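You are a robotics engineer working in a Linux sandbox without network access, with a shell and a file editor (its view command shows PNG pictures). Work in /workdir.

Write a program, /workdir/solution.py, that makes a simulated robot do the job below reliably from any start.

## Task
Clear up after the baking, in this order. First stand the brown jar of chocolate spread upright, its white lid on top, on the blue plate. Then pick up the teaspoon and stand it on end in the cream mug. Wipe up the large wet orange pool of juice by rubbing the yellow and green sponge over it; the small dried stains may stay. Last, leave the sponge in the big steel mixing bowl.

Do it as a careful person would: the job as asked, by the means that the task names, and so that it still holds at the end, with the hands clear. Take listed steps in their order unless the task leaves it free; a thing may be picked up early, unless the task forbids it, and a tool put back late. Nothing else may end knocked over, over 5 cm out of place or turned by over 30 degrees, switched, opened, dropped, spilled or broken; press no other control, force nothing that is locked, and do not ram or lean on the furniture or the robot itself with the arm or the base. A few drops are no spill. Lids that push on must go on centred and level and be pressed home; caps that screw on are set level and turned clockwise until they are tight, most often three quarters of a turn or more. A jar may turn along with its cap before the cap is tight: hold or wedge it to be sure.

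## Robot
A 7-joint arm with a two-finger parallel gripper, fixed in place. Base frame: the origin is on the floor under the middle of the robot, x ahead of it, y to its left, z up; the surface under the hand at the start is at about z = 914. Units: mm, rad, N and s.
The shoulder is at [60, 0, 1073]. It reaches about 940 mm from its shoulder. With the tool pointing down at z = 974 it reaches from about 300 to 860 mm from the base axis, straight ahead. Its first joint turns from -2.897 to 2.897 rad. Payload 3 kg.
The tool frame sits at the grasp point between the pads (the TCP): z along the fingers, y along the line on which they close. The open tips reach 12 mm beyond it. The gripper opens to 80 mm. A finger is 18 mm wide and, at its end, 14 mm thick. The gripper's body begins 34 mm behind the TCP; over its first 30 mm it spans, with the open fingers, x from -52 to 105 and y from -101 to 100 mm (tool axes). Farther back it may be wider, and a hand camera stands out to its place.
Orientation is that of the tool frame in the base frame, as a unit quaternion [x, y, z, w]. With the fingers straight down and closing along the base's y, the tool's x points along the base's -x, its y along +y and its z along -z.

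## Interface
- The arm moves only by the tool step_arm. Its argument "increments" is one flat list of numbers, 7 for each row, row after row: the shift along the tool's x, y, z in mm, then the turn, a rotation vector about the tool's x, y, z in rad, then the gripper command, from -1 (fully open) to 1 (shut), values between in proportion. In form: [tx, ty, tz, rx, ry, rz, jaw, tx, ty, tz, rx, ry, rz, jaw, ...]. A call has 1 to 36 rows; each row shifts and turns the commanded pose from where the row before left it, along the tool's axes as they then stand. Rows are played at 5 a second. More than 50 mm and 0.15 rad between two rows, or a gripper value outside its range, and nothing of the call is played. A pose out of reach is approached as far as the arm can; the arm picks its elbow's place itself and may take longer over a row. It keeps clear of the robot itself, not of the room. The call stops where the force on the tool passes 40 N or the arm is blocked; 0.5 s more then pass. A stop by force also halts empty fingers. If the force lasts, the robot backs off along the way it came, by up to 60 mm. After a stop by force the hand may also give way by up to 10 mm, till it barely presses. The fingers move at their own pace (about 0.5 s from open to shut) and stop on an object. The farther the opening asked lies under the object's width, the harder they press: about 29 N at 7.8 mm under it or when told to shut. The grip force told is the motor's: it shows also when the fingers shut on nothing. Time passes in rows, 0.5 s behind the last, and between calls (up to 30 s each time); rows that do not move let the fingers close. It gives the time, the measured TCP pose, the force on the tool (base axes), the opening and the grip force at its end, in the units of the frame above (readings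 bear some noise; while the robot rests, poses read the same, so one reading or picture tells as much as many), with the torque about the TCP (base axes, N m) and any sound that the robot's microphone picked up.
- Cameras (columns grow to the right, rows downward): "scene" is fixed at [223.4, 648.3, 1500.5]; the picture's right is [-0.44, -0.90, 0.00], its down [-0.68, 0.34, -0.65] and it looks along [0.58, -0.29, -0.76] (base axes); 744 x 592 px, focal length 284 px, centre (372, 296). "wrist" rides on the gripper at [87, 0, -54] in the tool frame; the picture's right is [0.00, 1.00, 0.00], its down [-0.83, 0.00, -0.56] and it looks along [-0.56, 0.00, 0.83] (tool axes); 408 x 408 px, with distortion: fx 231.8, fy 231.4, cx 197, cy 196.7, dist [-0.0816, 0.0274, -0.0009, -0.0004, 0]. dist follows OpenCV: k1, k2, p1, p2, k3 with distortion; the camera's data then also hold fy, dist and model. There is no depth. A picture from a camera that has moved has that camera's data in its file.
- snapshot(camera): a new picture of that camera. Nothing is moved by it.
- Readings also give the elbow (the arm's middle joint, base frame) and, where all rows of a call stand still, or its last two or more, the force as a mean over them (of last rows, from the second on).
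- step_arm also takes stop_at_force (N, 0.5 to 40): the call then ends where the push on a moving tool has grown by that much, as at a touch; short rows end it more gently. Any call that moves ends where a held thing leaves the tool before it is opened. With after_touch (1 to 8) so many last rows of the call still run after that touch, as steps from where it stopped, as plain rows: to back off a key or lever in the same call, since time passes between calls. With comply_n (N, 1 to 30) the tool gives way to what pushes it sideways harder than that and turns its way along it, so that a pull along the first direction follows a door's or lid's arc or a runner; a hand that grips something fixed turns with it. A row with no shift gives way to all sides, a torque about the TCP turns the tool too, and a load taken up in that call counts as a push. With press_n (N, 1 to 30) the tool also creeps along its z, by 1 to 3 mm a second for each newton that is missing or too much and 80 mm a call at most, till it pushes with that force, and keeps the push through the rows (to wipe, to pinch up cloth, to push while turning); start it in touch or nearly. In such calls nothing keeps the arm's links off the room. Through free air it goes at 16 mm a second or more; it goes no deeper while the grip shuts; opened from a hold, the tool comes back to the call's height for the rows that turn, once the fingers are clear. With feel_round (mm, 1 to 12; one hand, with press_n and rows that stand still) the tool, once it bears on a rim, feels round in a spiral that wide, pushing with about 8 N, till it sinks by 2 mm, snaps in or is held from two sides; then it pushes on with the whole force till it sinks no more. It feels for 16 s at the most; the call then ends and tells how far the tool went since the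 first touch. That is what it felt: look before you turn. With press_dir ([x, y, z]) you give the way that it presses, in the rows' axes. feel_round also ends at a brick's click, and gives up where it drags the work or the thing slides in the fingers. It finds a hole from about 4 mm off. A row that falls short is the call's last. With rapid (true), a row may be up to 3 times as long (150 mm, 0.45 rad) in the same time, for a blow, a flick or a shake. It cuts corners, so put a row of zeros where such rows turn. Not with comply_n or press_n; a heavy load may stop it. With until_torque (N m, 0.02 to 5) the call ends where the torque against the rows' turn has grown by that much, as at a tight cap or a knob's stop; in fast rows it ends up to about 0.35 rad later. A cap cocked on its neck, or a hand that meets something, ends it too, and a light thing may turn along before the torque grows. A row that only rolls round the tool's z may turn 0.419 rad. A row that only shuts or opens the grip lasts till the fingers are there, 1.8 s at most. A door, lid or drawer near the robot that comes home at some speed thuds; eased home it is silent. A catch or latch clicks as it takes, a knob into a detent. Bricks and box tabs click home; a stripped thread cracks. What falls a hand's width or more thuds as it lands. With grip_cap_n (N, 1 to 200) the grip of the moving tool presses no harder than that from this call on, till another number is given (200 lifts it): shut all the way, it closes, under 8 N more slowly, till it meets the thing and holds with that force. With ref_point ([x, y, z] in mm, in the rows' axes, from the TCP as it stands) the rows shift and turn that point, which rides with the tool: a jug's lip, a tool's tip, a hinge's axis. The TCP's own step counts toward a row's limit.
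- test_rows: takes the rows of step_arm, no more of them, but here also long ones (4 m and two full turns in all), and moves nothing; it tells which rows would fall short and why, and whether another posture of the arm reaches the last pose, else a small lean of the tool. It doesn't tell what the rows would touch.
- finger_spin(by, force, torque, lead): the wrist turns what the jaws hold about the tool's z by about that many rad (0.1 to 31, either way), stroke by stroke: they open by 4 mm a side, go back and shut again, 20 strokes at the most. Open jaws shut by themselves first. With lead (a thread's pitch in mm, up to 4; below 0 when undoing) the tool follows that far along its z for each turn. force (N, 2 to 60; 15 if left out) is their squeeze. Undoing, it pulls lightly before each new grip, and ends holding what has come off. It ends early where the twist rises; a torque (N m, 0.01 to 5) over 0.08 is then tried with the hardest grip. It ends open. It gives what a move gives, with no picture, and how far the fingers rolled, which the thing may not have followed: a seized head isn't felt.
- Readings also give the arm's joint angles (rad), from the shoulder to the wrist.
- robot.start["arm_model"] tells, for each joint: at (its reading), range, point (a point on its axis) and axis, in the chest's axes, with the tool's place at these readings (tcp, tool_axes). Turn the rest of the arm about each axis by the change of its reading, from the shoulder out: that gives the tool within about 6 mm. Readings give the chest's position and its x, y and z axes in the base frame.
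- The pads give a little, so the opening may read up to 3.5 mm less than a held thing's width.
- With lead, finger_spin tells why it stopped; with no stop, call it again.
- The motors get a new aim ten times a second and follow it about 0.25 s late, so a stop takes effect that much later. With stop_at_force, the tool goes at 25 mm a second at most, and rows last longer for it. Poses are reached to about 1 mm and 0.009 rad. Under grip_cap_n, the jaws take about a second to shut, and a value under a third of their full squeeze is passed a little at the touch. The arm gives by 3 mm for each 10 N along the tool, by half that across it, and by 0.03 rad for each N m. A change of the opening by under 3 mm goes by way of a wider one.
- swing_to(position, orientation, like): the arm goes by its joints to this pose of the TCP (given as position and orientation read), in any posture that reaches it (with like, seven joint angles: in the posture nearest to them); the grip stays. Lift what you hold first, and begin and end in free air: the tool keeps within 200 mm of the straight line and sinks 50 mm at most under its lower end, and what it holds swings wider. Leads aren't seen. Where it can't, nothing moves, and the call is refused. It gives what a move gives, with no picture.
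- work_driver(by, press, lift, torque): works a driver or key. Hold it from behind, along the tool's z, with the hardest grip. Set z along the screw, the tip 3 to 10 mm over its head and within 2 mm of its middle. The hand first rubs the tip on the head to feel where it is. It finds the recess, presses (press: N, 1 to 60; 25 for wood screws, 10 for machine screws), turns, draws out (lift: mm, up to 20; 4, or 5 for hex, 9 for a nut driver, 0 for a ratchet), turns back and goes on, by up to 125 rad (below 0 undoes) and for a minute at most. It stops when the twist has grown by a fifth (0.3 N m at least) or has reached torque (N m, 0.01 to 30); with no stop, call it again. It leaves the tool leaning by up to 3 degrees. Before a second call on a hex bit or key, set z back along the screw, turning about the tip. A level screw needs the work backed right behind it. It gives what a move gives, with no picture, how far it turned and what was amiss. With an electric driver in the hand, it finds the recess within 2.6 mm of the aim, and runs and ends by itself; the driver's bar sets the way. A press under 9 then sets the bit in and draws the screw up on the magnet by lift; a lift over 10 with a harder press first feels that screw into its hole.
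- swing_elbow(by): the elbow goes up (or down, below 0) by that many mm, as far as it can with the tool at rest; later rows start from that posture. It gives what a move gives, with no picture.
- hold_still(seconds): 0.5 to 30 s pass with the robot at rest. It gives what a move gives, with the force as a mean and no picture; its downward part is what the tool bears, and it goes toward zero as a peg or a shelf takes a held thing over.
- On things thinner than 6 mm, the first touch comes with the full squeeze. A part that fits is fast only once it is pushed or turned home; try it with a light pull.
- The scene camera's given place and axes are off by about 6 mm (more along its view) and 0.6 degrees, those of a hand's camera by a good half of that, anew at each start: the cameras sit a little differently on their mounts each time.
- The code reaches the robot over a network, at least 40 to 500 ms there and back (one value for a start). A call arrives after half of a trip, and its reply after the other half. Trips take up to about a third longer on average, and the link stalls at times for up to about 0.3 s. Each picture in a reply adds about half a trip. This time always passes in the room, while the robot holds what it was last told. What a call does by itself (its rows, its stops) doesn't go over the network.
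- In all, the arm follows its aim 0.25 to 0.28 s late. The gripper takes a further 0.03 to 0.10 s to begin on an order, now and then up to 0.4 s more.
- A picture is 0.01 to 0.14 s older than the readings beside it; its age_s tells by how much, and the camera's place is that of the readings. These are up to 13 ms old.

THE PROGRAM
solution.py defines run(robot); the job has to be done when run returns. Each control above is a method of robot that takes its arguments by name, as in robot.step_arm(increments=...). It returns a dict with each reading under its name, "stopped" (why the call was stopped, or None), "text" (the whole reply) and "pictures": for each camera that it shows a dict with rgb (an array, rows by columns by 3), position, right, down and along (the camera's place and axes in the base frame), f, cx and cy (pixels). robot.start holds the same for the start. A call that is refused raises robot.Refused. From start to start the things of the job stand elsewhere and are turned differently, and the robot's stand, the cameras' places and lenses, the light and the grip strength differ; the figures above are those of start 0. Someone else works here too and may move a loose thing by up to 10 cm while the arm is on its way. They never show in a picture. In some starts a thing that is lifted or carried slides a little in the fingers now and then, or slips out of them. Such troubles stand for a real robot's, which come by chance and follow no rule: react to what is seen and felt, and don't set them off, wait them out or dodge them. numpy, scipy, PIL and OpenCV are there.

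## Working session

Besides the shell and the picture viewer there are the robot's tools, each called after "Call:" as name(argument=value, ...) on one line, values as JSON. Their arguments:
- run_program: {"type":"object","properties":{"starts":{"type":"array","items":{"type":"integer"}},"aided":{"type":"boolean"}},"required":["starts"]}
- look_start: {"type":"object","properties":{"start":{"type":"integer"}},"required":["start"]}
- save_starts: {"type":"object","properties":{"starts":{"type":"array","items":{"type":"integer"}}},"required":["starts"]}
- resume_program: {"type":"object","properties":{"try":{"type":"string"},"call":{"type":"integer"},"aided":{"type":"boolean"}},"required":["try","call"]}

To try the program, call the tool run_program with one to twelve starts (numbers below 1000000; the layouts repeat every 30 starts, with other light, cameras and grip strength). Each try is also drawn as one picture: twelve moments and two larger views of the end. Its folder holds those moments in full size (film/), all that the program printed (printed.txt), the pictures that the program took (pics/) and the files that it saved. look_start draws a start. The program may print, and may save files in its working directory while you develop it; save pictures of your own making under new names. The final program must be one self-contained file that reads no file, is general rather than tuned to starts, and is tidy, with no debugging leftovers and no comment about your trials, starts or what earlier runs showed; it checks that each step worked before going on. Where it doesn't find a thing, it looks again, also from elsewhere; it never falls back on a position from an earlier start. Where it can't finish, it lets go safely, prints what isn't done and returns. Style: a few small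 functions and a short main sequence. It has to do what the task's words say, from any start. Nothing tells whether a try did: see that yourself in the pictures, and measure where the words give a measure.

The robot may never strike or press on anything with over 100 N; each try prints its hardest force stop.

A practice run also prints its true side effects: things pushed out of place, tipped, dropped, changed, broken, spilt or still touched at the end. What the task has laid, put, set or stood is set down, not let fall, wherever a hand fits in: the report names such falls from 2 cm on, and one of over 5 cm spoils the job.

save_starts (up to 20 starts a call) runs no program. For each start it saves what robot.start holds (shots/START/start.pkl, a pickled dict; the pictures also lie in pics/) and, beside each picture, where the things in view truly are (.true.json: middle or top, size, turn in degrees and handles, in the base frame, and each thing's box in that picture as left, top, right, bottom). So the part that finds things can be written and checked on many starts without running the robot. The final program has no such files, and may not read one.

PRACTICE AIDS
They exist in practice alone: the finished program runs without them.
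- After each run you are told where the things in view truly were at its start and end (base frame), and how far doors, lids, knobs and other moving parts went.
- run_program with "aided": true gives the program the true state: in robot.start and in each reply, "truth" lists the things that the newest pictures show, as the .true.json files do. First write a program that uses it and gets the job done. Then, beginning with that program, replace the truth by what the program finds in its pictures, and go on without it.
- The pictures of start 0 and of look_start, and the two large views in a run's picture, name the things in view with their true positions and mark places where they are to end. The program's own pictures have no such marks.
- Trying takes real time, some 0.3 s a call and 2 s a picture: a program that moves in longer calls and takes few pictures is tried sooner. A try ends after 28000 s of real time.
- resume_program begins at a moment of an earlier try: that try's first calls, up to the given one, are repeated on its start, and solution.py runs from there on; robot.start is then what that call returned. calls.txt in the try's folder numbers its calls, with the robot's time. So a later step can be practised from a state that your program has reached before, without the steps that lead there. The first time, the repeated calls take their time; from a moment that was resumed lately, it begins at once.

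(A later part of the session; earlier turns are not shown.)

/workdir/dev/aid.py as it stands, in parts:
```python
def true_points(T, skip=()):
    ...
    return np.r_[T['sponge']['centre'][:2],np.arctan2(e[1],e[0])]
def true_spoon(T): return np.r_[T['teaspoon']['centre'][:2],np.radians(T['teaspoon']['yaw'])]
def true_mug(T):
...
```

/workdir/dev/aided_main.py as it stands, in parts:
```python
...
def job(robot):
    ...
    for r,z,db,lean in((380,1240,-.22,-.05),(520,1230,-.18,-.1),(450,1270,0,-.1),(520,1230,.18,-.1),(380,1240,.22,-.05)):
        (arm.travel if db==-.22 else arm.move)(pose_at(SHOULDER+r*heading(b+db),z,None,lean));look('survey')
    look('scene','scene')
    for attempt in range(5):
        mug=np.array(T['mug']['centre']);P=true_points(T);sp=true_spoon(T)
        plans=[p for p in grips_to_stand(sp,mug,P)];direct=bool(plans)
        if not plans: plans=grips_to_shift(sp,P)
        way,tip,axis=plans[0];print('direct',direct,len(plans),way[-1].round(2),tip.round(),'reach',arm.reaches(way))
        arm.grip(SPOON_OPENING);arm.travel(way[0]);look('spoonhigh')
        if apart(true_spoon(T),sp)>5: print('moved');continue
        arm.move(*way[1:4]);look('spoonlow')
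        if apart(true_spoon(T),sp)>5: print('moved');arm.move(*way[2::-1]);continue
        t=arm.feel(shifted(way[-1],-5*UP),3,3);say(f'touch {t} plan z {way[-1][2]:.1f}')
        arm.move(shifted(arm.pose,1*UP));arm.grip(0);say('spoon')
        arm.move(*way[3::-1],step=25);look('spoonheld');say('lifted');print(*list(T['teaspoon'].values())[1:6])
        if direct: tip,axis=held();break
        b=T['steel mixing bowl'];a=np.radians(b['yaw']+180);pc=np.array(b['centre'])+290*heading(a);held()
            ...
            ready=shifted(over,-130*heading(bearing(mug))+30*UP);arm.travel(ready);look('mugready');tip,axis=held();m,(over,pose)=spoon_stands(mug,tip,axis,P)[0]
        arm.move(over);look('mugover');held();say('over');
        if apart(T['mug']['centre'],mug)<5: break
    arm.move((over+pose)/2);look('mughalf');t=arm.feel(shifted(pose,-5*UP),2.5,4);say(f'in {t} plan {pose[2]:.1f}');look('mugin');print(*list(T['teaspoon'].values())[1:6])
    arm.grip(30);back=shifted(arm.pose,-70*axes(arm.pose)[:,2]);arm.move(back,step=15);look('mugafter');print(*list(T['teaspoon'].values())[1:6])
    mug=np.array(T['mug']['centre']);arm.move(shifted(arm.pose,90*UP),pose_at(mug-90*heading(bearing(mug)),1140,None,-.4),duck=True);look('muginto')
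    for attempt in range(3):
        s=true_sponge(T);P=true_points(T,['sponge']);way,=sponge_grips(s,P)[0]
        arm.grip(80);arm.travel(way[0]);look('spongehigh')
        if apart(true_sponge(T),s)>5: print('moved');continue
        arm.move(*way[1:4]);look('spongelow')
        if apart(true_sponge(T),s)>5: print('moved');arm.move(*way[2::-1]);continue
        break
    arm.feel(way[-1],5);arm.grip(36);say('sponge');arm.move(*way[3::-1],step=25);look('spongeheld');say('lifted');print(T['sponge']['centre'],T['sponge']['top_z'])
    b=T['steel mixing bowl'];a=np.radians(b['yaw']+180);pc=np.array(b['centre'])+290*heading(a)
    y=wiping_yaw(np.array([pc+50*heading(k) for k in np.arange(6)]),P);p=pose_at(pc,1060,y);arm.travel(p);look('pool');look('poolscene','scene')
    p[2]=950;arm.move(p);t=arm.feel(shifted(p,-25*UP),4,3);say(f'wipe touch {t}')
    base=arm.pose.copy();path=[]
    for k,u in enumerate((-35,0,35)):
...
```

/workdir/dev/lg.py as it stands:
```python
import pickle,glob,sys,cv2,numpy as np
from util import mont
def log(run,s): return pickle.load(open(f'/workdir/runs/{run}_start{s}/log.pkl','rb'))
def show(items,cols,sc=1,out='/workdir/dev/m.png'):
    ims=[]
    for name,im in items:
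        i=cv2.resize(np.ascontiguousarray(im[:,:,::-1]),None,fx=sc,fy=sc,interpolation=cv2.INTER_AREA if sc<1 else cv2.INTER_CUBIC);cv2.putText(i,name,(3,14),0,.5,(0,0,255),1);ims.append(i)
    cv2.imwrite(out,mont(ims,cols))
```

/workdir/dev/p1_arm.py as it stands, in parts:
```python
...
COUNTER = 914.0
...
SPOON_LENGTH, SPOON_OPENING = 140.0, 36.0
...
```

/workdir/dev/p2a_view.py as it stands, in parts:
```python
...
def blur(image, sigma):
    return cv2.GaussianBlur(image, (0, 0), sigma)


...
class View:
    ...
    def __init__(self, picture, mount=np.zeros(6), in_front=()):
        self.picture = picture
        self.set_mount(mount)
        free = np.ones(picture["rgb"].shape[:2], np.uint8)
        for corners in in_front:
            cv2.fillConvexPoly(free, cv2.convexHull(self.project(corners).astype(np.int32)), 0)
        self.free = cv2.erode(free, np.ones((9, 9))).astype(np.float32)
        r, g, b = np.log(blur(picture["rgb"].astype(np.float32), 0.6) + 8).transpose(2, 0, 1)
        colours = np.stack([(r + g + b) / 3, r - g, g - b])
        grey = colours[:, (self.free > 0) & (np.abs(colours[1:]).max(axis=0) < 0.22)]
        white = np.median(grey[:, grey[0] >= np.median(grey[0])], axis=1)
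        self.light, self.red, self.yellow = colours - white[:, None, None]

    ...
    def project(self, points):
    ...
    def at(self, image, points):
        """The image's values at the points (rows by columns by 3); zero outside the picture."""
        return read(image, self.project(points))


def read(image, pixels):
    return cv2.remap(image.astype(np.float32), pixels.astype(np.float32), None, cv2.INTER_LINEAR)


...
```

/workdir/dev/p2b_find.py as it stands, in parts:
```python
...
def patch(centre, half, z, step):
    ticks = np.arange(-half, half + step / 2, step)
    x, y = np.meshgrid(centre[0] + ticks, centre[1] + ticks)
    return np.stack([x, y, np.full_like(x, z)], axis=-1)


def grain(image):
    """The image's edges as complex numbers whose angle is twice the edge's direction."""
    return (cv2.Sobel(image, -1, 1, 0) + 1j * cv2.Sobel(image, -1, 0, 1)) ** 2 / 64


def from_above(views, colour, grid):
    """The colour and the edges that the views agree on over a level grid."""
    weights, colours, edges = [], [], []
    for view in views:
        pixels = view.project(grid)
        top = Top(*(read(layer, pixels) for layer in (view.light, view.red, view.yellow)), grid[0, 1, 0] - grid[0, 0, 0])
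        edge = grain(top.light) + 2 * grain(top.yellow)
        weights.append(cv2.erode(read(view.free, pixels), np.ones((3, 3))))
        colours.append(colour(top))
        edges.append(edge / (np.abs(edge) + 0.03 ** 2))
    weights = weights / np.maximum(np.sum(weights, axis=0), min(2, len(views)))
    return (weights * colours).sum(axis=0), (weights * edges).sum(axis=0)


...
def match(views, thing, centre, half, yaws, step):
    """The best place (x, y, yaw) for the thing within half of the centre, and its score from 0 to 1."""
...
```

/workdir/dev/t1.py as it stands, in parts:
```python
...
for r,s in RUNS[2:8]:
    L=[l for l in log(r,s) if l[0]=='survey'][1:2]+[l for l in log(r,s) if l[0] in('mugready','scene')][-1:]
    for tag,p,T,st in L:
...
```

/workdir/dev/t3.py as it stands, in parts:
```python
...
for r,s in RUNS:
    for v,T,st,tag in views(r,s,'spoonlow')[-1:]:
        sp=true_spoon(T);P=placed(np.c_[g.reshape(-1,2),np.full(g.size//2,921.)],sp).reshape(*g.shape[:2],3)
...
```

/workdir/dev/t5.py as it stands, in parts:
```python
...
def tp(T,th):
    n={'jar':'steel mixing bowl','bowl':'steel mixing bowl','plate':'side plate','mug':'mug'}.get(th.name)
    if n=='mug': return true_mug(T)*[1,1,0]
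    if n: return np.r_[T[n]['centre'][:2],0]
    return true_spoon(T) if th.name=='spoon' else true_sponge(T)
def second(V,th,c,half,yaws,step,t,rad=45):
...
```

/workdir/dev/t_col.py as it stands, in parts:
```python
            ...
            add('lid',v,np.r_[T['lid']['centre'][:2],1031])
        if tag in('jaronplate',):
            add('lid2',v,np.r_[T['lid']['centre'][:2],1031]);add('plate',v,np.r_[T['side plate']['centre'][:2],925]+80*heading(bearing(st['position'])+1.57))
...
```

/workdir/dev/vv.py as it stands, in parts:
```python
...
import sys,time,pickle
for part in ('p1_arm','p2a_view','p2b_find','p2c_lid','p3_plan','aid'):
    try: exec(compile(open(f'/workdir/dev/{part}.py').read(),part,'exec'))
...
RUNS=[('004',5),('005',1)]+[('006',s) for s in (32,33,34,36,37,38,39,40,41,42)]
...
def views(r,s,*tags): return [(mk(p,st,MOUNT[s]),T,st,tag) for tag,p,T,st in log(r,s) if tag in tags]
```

```bash
cd /workdir/dev && cat > t7.py <<'E'
from vv import *
from t5 import *
VV=views('006',33,'survey');T=VV[-1][1];V=[v[0] for v in VV];c=true_spoon(T)[:2]+[-319,31];G=patch(c,150,922,1.)
items=[(str(k),np.clip(read(v.picture['rgb'],v.project(G)),0,255).astype(np.uint8)) for k,v in enumerate(V)]
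show(items,5,.9)
for th,tags in ((SPOON,('spoonhigh','spoonlow')),(SPONGE,('spongehigh','spongelow')),(MUG,('mugready','mugover','mughalf','muginto')),(PLATE,('plate','jaronplate')),(BOWL,('cal','bowl','end'))):
    for tag in tags:
        print(tag)
        for r,s in RUNS:
            for v,T,st,_ in views(r,s,tag)[:2 if th is not BOWL else 1]:
                t=tp(T,th);a,b=second([v],th,t,130,t[2]+np.arange(0,th.turn+.01,np.pi/30),1.5,t,25)
                print(' ',s,a.round(2).tolist(),b[:1])
E
python3 t7.py > /tmp/o.txt; python3 - <<'E'
import re
cur=''
for l in open('/tmp/o.txt'):
    if l[0]!=' ': print('\n'+l.strip(),end=': ');continue
    s,a,b=re.match(r'\s+(\d+) (\[.*?\]) \[(.*)\]',l).groups();a=eval(a)
    print(f'{s}:{a[0]}/{b}'+(f'({a[3]:.0f},{a[4]:.0f},{a[5]:.0f})' if len(a)>1 else ''),end='  ')
E
```

```text
spoonhigh: 5:0.73/0.39(3,0,0)  1:0.76/0.47(2,0,0)  1:0.75/0.51(2,0,0)  32:0.62/0.42(2,-3,0)  33:0.71/0.43(2,0,0)  33:0.69/0.36(3,-3,0)  34:0.74/0.41(0,2,0)  36:0.5/0.45(12,-3,0)  36:0.47/0.37(3,8,0)  37:0.63/0.45(3,-2,0)  37:0.71/0.46(2,0,0)  38:0.53/0.37(2,-2,0)  38:0.59/0.32(0,-2,0)  39:0.68/0.47(3,0,0)  40:0.67/0.43(2,-2,0)  40:0.62/0.41(2,0,0)  41:0.69/0.35(0,-2,0)  41:0.71/0.48(8,-2,0)  42:0.67/0.5(2,0,0)  42:0.65/0.5(4,-3,0)  
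spoonlow: 5:0.49/0.35(6,3,-6)  1:0.5/0.34(-2,4,6)  1:0.54/0.31(4,0,0)  32:0.47/0.31(0,-10,168)  33:0.59/0.44(0,2,0)  33:0.41/0.46(-3,-3,6)  34:0.62/0.42(2,2,0)  36:0.46/0.32(3,-2,0)  36:0.48/0.33(8,-2,0)  37:0.41/0.31(2,-3,0)  37:0.6/0.38(2,0,0)  38:0.28/0.35(4,-2,0)  38:0.41/0.35(6,-2,-6)  39:0.44/0.43(-2,9,-6)  40:0.51/0.35(9,2,0)  40:0.61/0.45(0,-2,0)  41:0.55/0.38(2,0,0)  41:0.49/0.32(6,4,0)  42:0.3/0.31(-6,-3,0)  42:0.57/0.33(6,-3,0)  
spongehigh: 5:0.94/0.45(2,0,0)  1:0.92/0.45(2,-2,0)  33:0.93/0.5(0,0,0)  34:0.9/0.5(0,0,0)  36:0.94/0.51(0,0,0)  38:0.93/0.46(-2,0,0)  40:0.93/0.49(0,0,0)  41:0.94/0.44(0,0,0)  
spongelow: 5:0.88/0.47(2,0,0)  1:0.93/0.47(0,-2,0)  33:0.91/0.49(-2,-2,0)  34:0.82/0.47(0,-2,0)  36:0.91/0.55(0,-2,0)  38:0.89/0.49(-2,-2,0)  40:0.86/0.48(0,0,0)  41:0.88/0.46(0,0,0)  
mugready: 5:0.17/0.29(2,-2,0)  1:0.6/0.25(4,3,0)  33:0.13/0.31(2,-4,0)  34:0.13/0.26(-15,-16,0)  36:0.29/0.28(4,0,0)  38:0.62/0.33(2,-2,0)  40:0.12/0.27(-2,-9,0)  41:0.09/0.25(-15,20,0)  42:0.0/0.19(12,9,0)  
mugover: 5:0.05/0.25(0,21,0)  1:0.0/0.17(-22,8,0)  33:0.65/0.26(2,0,0)  34:0.0/0.12(-22,-4,0)  36:0.39/0.25(4,-3,0)  38:0.07/0.22(3,-3,0)  40:0.22/0.28(8,3,0)  41:0.0/0.16(-22,8,0)  
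mughalf: 33:0.6/0.23(3,0,0)  34:0.54/0.21(2,3,0)  36:0.62/0.2(3,-2,0)  38:0.46/0.21(4,-3,0)  40:0.4/0.2(6,4,0)  41:0.48/0.17(3,2,0)  
muginto: 33:0.23/0.29(3,2,0)  34:0.2/0.18(2,3,0)  36:0.61/0.27(2,-2,0)  38:0.62/0.36(0,0,0)  40:0.46/0.33(2,2,0)  41:0.17/0.2(3,3,0)  
plate: 5:0.65/0.28(2,-2,0)  5:0.61/0.23(2,-2,0)  1:0.65/0.23(2,0,0)  1:0.61/0.19(2,0,0)  32:0.63/0.22(0,-2,0)  32:0.59/0.21(0,-2,0)  33:0.62/0.21(0,0,0)  33:0.6/0.2(0,0,0)  34:0.64/0.22(2,0,0)  34:0.6/0.19(2,0,0)  36:0.63/0.26(0,-2,0)  36:0.61/0.22(0,-2,0)  37:0.64/0.22(2,0,0)  37:0.59/0.21(2,0,0)  38:0.63/0.25(0,-2,0)  38:0.6/0.22(0,-2,0)  39:0.62/0.29(2,-2,0)  39:0.58/0.23(2,-2,0)  40:0.65/0.23(2,-2,0)  40:0.61/0.17(2,-2,0)  41:0.65/0.21(2,0,0)  41:0.61/0.19(2,0,0)  42:0.65/0.25(2,0,0)  42:0.61/0.22(2,-2,0)  
jaronplate: 5:0.7/0.26(3,-2,0)  1:0.71/0.24(3,0,0)  32:0.71/0.22(0,-2,0)  33:0.69/0.26(2,-2,0)  34:0.71/0.24(2,0,0)  36:0.72/0.25(0,-3,0)  37:0.69/0.23(2,0,0)  38:0.69/0.25(0,-2,0)  39:0.69/0.28(2,-2,0)  40:0.69/0.23(2,-2,0)  41:0.7/0.25(2,0,0)  42:0.7/0.25(2,-2,0)  
cal: 5:0.62/0.26(3,0,0)  1:0.6/0.3(2,0,0)  32:0.61/0.29(0,0,0)  33:0.68/0.26(2,0,0)  34:0.63/0.26(2,0,0)  36:0.64/0.29(2,-2,0)  37:0.61/0.28(2,2,0)  38:0.64/0.26(0,0,0)  39:0.62/0.26(2,0,0)  40:0.67/0.24(2,0,0)  41:0.62/0.24(2,0,0)  42:0.65/0.26(2,0,0)  
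bowl: 1:0.44/0.18(2,0,0)  33:0.44/0.18(0,0,0)  34:0.4/0.16(0,0,0)  36:0.42/0.19(2,-2,0)  38:0.45/0.18(0,0,0)  40:0.46/0.18(2,0,0)  41:0.43/0.17(2,0,0)  
end: 1:0.62/0.29(2,0,0)  33:0.63/0.26(2,0,0)  34:0.61/0.25(2,0,0)  36:0.6/0.31(2,-2,0)  38:0.62/0.26(2,-2,0)  40:0.63/0.26(2,0,0)  41:0.63/0.24(2,0,0)  
```

View /workdir/dev/m.png

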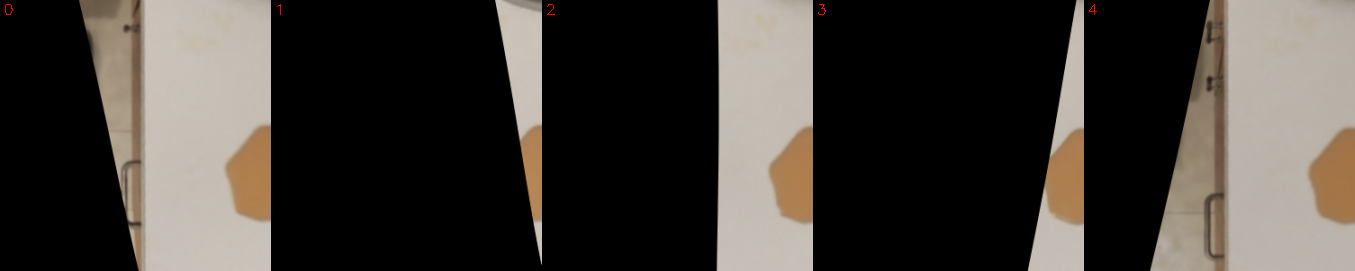

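```bash
cd /workdir/dev && cat > t8.py <<'E'
from vv import *
items=[]
for s in (33,34,36,41):
    for v,T,st,tag in views('006',s,'spoonheld','mugready','mugover','mughalf','mugin','mugafter','muginto')[-7:]:
        items.append((f'{s}{tag}',v.picture['rgb']))
show(items,7,.68)
E
python3 t8.py
```

```text
(no output)
```

View /workdir/dev/m.png

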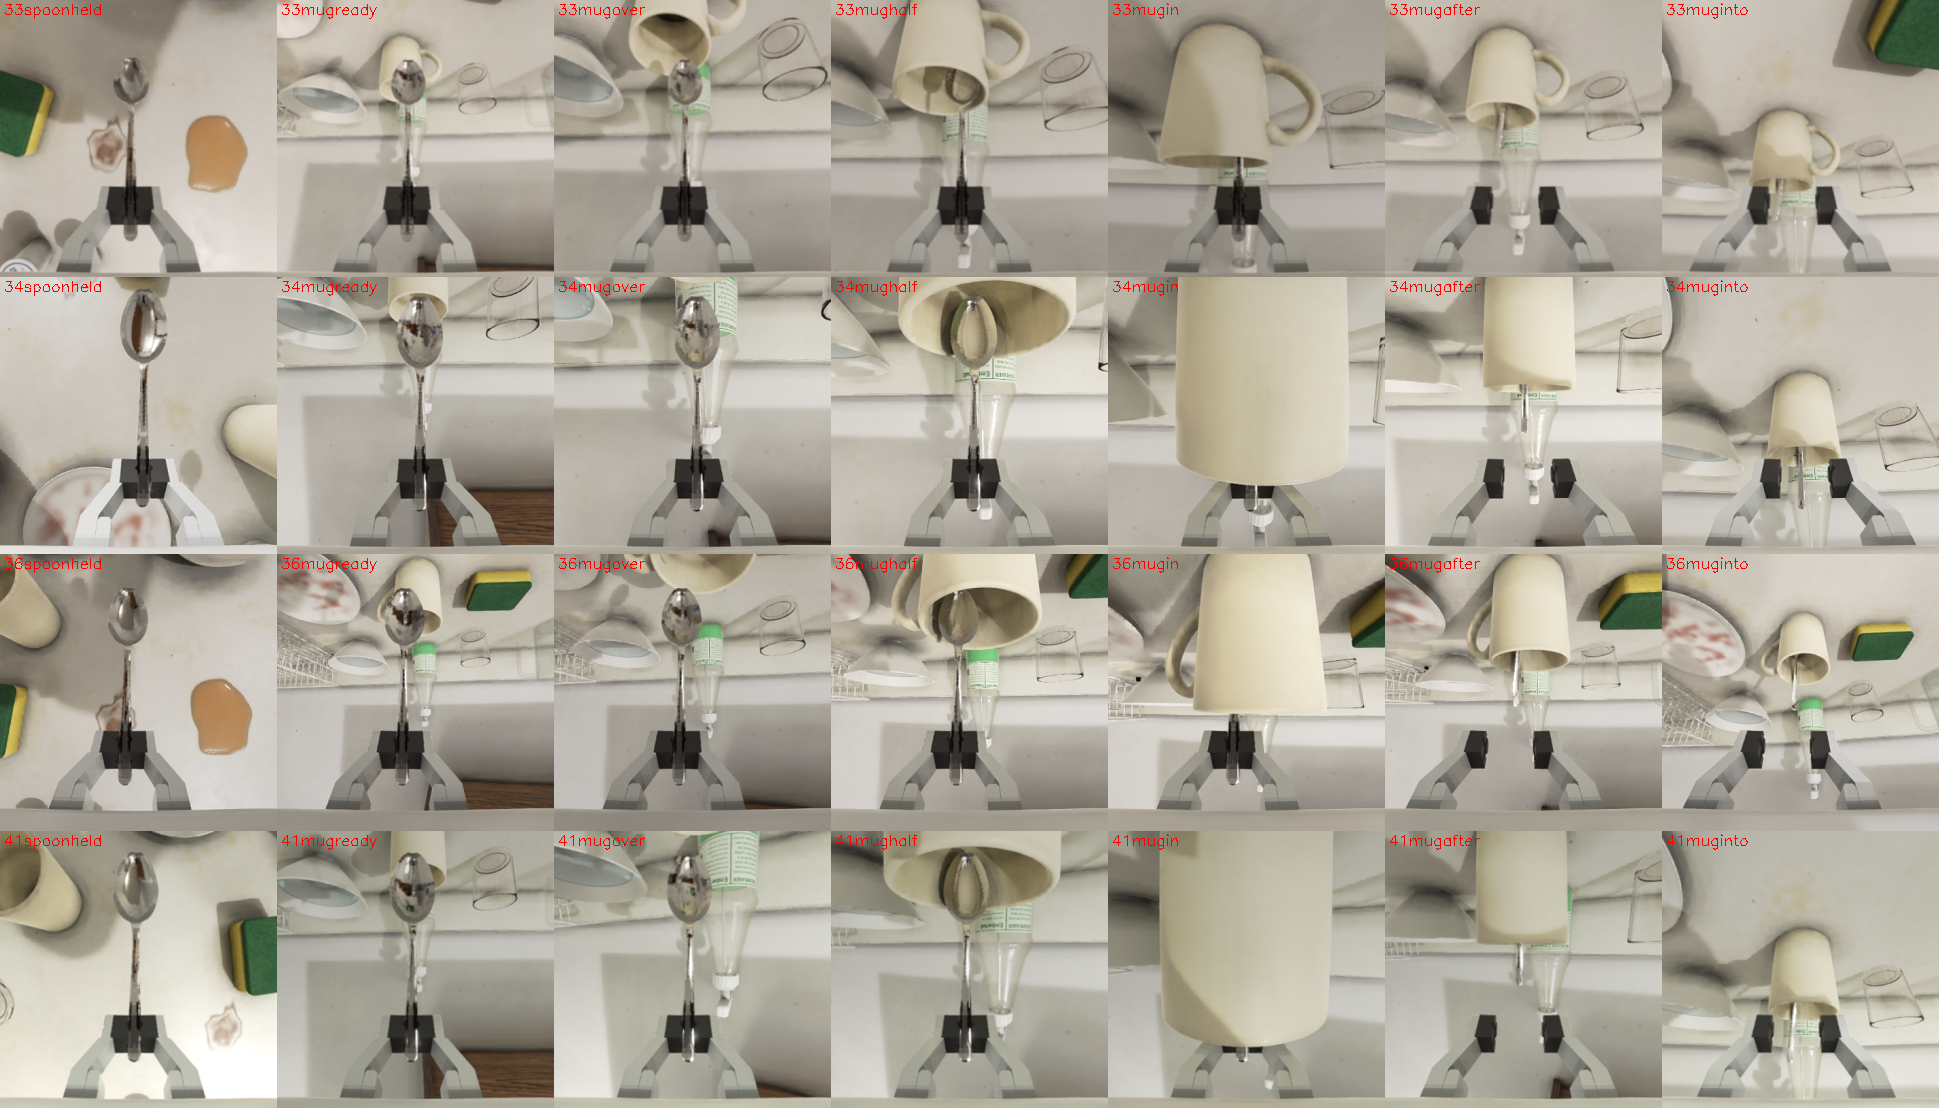

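```bash
cd /workdir/dev && python3 - <<'E'
s=open('p2a_view.py').read()
s=s.replace("None, cv2.INTER_LINEAR)","None, cv2.INTER_LINEAR,\n                     borderMode=cv2.BORDER_REPLICATE)")
s=s.replace("        self.free = cv2.erode(free, np.ones((9, 9))).astype(np.float32)\n","        self.free = np.pad(cv2.erode(free, np.ones((9, 9)))[1:-1, 1:-1], 1).astype(np.float32)\n")
s=s.replace("; zero outside the picture","")
open('p2a_view.py','w').write(s)
s=open('p2b_find.py').read()
s=s.replace("min(2, len(views)))","0.7 * len(views))")
open('p2b_find.py','w').write(s)
E
cat > p2d_more.py <<'E'


def standing_points(views, centre):
    """Points on whatever stands on the counter: where the views agree at one height and at no other."""
    grids = np.array([patch(centre, 440, z, 4.0) for z in np.arange(COUNTER, COUNTER + 300, 8)])
    pixels = [view.project(grids) for view in views]
    details = [view.light - blur(view.light, 3) for view in views]
    scores = []
    for level in range(len(grids)):
        seen = np.array([read(view.free, spots[level]) for view, spots in zip(views, pixels)])
        values = seen * [read(detail, spots[level]) for detail, spots in zip(details, pixels)]
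        own, count = (values ** 2).sum(axis=0), seen.sum(axis=0)
        shared = (values.sum(axis=0) ** 2 - own) / np.maximum(count - 1, 2.5)
        scores.append(blur(shared, 1.8) / (blur(own, 1.8) + 4 * 0.012 ** 2))
    scores = np.array(scores)
    likely = scores > 0.45
    scores, wins = scores[likely], 0
    for view, spots in zip(views, pixels):
        cell = tuple(np.clip(spots[likely] / 3, 0, 199).astype(int).T)
        best = np.zeros((200, 200))
        np.maximum.at(best, cell, scores)
        wins += scores > best[cell] - 0.05
    points = grids[likely][(wins >= len(views) - 1) & (scores > 0.55)]
    return points[points[:, 2] > COUNTER + 20]
E
sed -i "s/'p2c_lid',/'p2c_lid','p2d_more',/" vv.py
cat > t9.py <<'E'
from vv import *
items=[]
for r,s in RUNS[2:10]:
    VV=views(r,s,'survey');T=VV[-1][1];V=[v[0] for v in VV]
    c=np.mean([T[k]['centre'] for k in('teaspoon','mug','sponge')],axis=0);t=time.time()
    P=standing_points(V,c);print(s,len(P),time.time()-t)
    G=patch(c,440,914,2.);w=np.array([v.at(v.free,G) for v in V]);im=(np.array([read(v.picture['rgb'],v.project(G)) for v in V])*w[...,None]).sum(0)/np.maximum(w.sum(0),.01)[...,None]
    im=(np.clip(im,0,255)*.6).astype(np.uint8)
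    for q in true_points(T): im[int(np.clip((q[1]-c[1]+440)/2,0,440)),int(np.clip((q[0]-c[0]+440)/2,0,440))]=255
    for q in P[np.argsort(P[:,2])]:
        col=cv2.applyColorMap(np.uint8([[min(255,(q[2]-914)*1.5)]]),cv2.COLORMAP_JET)[0,0][::-1]
        cv2.circle(im,(int((q[0]-c[0]+440)/2),int((q[1]-c[1]+440)/2)),1,col.tolist(),-1)
    items.append((str(s),im))
show(items,4,1.08)
E
python3 t9.py
```

```text
32 11847 0.719599723815918
33 13613 0.8308570384979248
34 10461 0.8150229454040527
36 9738 0.7360320091247559
37 12417 0.8060638904571533
38 7879 0.8689215183258057
39 8112 0.6713540554046631
40 8498 0.8684401512145996
```

View /workdir/dev/m.png

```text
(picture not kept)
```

```bash
cd /workdir/dev
cat > p2e_held.py <<'E'


def support(view, outlines):
    """How well the picture's edges follow each of these closed outlines (n by m by 3), from -1 to 1."""
    pixels = view.project(outlines)
    ahead = (np.roll(pixels, -1, axis=1) - np.roll(pixels, 1, axis=1)) @ [1, 1j]
    edges = grain(view.light) + 2 * grain(view.yellow) + 2 * grain(view.red)
    edges /= np.abs(edges) + 0.02 ** 2
    found = read(edges.real, pixels) + 1j * read(edges.imag, pixels)
    return -np.mean((found * np.conj(ahead) / (ahead + 1e-9)).real * read(view.free, pixels), axis=1)


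def spoon_edge():
    """Points along the spoon's outline, its tip at the origin and its middle line along x."""
    outline = SPOON.outline - [SPOON_LENGTH / 2, 0, 7]
    way = np.r_[0, np.cumsum(np.linalg.norm(np.diff(outline, axis=0), axis=1))]
    return np.stack([np.interp(np.linspace(0, way[-1], 110), way, values) for values in outline.T], axis=1)


def held_spoon(view, position, frame, pitch, rolls=(0.0,)):
    """The held spoon's tip and axis in the tool's axes, and the score of the fit."""
    def fit(*ranges):
        tries = np.array(list(product(*ranges)))
        turns = Rotation.from_euler("YZX", tries[:, :3] * [-1, 1, 1] + [0, 0, np.pi]).as_matrix()
        tips = np.einsum("nij,nj->ni", turns, tries[:, 3:]) + [0, 0, 6]
        outlines = np.einsum("nij,mj->nmi", turns, spoon_edge()) + tips[:, None]
        scores = support(view, outlines @ frame.T + position)
        best = scores.argmax()
        return tries[best], tips[best], turns[best][:, 0], scores[best]
    rough = fit(pitch + np.arange(-0.9, 0.9, 0.03), (-0.03, 0, 0.03), rolls, np.arange(70, 136, 2.0), [0], (-4, 2))[0]
    spans = np.array([0.025, 0.015, 0.15, 1.5, 0.8, 2.5])
    return fit(*(rough[:, None] + spans[:, None] * np.linspace(-1, 1, 5)))
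E
sed -i "s/'p2d_more',/'p2d_more','p2e_held',/" vv.py
cat > t10.py <<'E'
from vv import *
items=[]
def theld(T,p,R):
    t=T['teaspoon'];c=np.array(t['centre']);ax=c-t['handles'][0];ax/=np.linalg.norm(ax)
    if abs(ax[2])<.9:
        z=-np.sin(np.radians(min(t['tilt'],180-t['tilt'])));ax[:2]*=np.sqrt(1-z*z)/np.linalg.norm(ax[:2]);ax[2]=z
    a=R.T@ax;return R.T@(c+70*ax-p),a
for r,s in RUNS:
    for v,T,st,tag in views(r,s,'spoonheld','mugready','mugover'):
        p,R=np.array(st['position']),Rotation.from_quat(st['orientation']).as_matrix();tt,ta=theld(T,p,R);t=time.time()
        if ta[0]<0 and ta[2]<.8: continue
        x,tip,axis,sc=held_spoon(v,p,R,0.55)
        print(s,tag,'%.2f'%sc,x,'tip',tip.round(),'true',tt.round(),'ang %.2f %.2f'%(np.arctan2(axis[2],axis[0]),np.arctan2(ta[2],ta[0])),st['width'],'%.1fs'%(time.time()-t))
        im=v.picture['rgb'].copy();Rm=Rotation.from_euler('YZX',x[:3]*[-1,1,1]+[0,0,np.pi]).as_matrix()
        for q in v.project((spoon_edge()@Rm.T+tip)@R.T+p).round().astype(int):
            if 0<=q.min() and q.max()<408: im[q[1],q[0]]=(255,0,0)
        items.append((f'{s}{tag[-5:]} {sc:.2f}',im[:380,120:280]))
show(items,12,1)
E
python3 t10.py
```

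```text
5 spoonheld 0.44 [  0.98  -0.04   0.07 127.5   -0.8   -5.25] tip [ 66.  -4. 115.] true [92.  0. 66.] ang 0.98 0.55 7.7 0.7s
5 mugready 0.40 [  0.53  -0.01   0.15 110.     0.8   -6.5 ] tip [92. -3. 67.] true [92. -1. 67.] ang 0.53 0.55 7.7 0.6s
5 mugover 0.35 [  1.45  -0.01   0.15 135.5    0.8   -6.5 ] tip [ 11.  -4. 141.] true [94. -4. 65.] ang 1.45 0.52 7.7 0.5s
1 spoonheld 0.14 [ 1.33  0.03  0.07 82.75 -0.8  -1.5 ] tip [18.  3. 87.] true [14.  4. 72.] ang 1.33 1.54 2.4 0.5s
1 spoonheld 0.62 [  0.95  -0.01   0.   117.25  -0.4   -5.25] tip [ 64.  -0. 104.] true [ 65.   0. 104.] ang 0.95 0.94 7.7 0.5s
1 mugready 0.61 [  1.01   0.     0.07 117.25  -0.4   -5.25] tip [ 58.   0. 108.] true [ 65.  -2. 102.] ang 1.01 0.92 7.7 0.5s
1 mugover 0.62 [  0.99   0.     0.07 117.25  -0.4   -5.25] tip [ 60.   0. 107.] true [ 65.  -1. 102.] ang 0.99 0.92 7.7 0.6s
33 spoonheld 0.32 [-0.01  0.03  0.07 81.5   0.4  -4.  ] tip [82.  2.  9.] true [85.  2.  6.] ang -0.01 0.00 6.3 0.6s
33 spoonheld 0.42 [  1.42  -0.01  -0.15 133.5   -0.4   -6.5 ] tip [ 14.  -1. 139.] true [66.  1. 98.] ang 1.42 0.90 7.2 0.5s
33 mugready 0.41 [  1.25   0.     0.07 133.25  -0.8   -6.5 ] tip [ 36.   0. 134.] true [65. -0. 98.] ang 1.25 0.90 7.2 0.5s
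33 mugover 0.50 [  0.93   0.     0.07 114.    -0.4   -6.5 ] tip [ 63.  -0. 101.] true [66. -0. 99.] ang 0.93 0.90 7.2 0.5s
34 spoonheld 0.57 [  0.55   0.01   0.   112.75   0.    -6.5 ] tip [93.  1. 70.] true [93.  2. 68.] ang 0.55 0.55 7.5 0.6s
34 mugready 0.43 [  0.65   0.     0.   108.     0.     0.75] tip [87. -0. 70.] true [90.  0. 67.] ang 0.65 0.55 7.1 0.5s
34 mugover 0.42 [  0.64   0.     0.   109.5   -0.4   -0.5 ] tip [88.  0. 72.] true [90. -0. 67.] ang 0.64 0.55 7.1 0.5s
36 spoonheld 0.28 [-0.29  0.01 -0.07 96.75  0.8  -2.75] tip [ 94.   0. -19.] true [ 95.   3. -21.] ang -0.29 -0.30 6.9 0.5s
36 spoonheld 0.47 [  0.8    0.03  -0.15 115.5    0.4   -6.5 ] tip [76.  4. 94.] true [78.  1. 85.] ang 0.80 0.79 7.2 0.4s
36 mugready 0.47 [  0.71   0.01   0.   110.     0.    -6.5 ] tip [80.  1. 82.] true [79. -1. 82.] ang 0.71 0.73 7.2 0.6s
36 mugover 0.38 [  1.     0.     0.   119.5    0.    -2.75] tip [ 63.   0. 108.] true [83.  3. 79.] ang 1.00 0.68 7.2 0.5s
37 spoonheld 0.49 [  0.89   0.     0.07 112.5   -0.8   -5.25] tip [67.  0. 96.] true [69.  3. 95.] ang 0.89 0.87 7.2 0.6s
38 spoonheld 0.49 [  1.01   0.01   0.   130.75  -0.8   -6.5 ] tip [ 65.   3. 120.] true [101.   1.  56.] ang 1.01 0.45 7.6 0.5s
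38 mugready 0.47 [  0.46  -0.01   0.07 111.25  -0.8   -5.25] tip [97. -0. 60.] true [100.   4.  57.] ang 0.46 0.43 7.6 0.6s
38 mugover 0.41 [  0.94   0.     0.   123.25   0.    -1.5 ] tip [ 72.   0. 106.] true [100.  -1.  57.] ang 0.94 0.43 7.6 0.5s
40 spoonheld 0.34 [  0.75   0.04   0.07 134.     0.4   -5.25] tip [ 95.   5. 101.] true [99.  2. 10.] ang 0.75 0.05 6.9 0.5s
40 spoonheld 0.52 [  0.56   0.01   0.07 112.     0.4   -4.  ] tip [93.  0. 68.] true [89.  1. 72.] ang 0.56 0.66 7.6 0.5s
40 mugready 0.41 [  1.04   0.01   0.   119.25   0.8   -2.75] tip [ 58.   1. 110.] true [92.  0. 62.] ang 1.04 0.51 7.1 0.6s
40 mugover 0.46 [  0.65   0.     0.   106.75   0.4   -0.5 ] tip [85. -0. 71.] true [89. -2. 65.] ang 0.65 0.55 7.1 0.4s
41 spoonheld 0.40 [  0.66   0.     0.07 134.    -0.4   -6.5 ] tip [102.  -0.  93.] true [100.   0.  11.] ang 0.66 0.07 6.7 0.4s
41 spoonheld 0.46 [  0.92   0.02  -0.07 121.25  -0.4   -1.5 ] tip [ 72.   3. 104.] true [89. -2. 72.] ang 0.92 0.63 7.4 0.4s
41 mugready 0.45 [  0.59  -0.01   0.07 110.5   -0.4   -4.  ] tip [90. -1. 70.] true [95. -1. 64.] ang 0.59 0.49 7.4 0.4s
41 mugover 0.44 [  0.63   0.     0.07 111.25   0.4   -1.5 ] tip [89. -1. 73.] true [93.  2. 68.] ang 0.63 0.56 7.4 0.6s
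42 spoonheld 0.17 [  1.25   0.02  -0.07 125.25  -0.4   -5.25] tip [ 35.   4. 126.] true [ -6.  -5. 120.] ang 1.25 1.89 0.8 0.4s
42 mugready 0.17 [  1.07  -0.01   0.15 112.75   0.8   -6.5 ] tip [ 48.  -3. 108.] true [  1.  -4. 121.] ang 1.07 1.78 0.8 0.4s
```

View /workdir/dev/m.png

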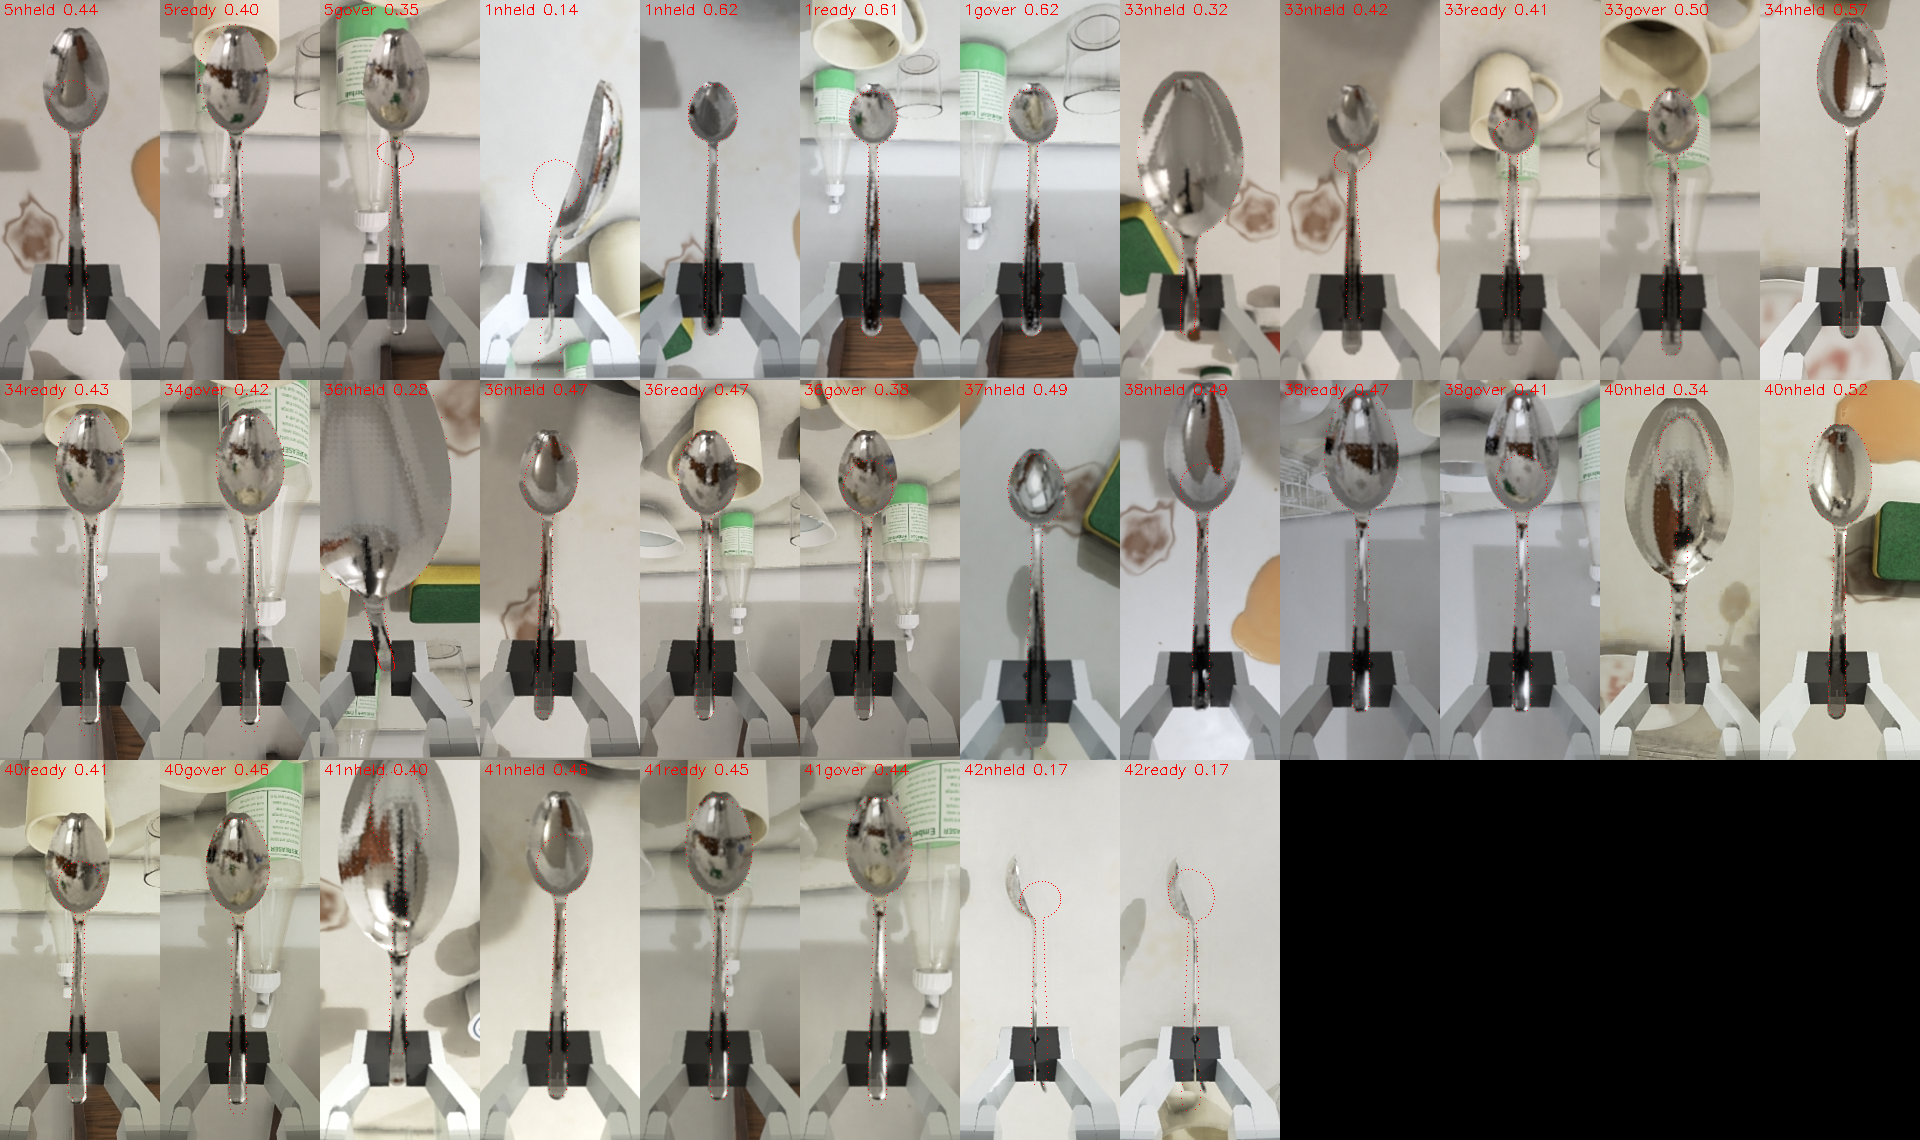

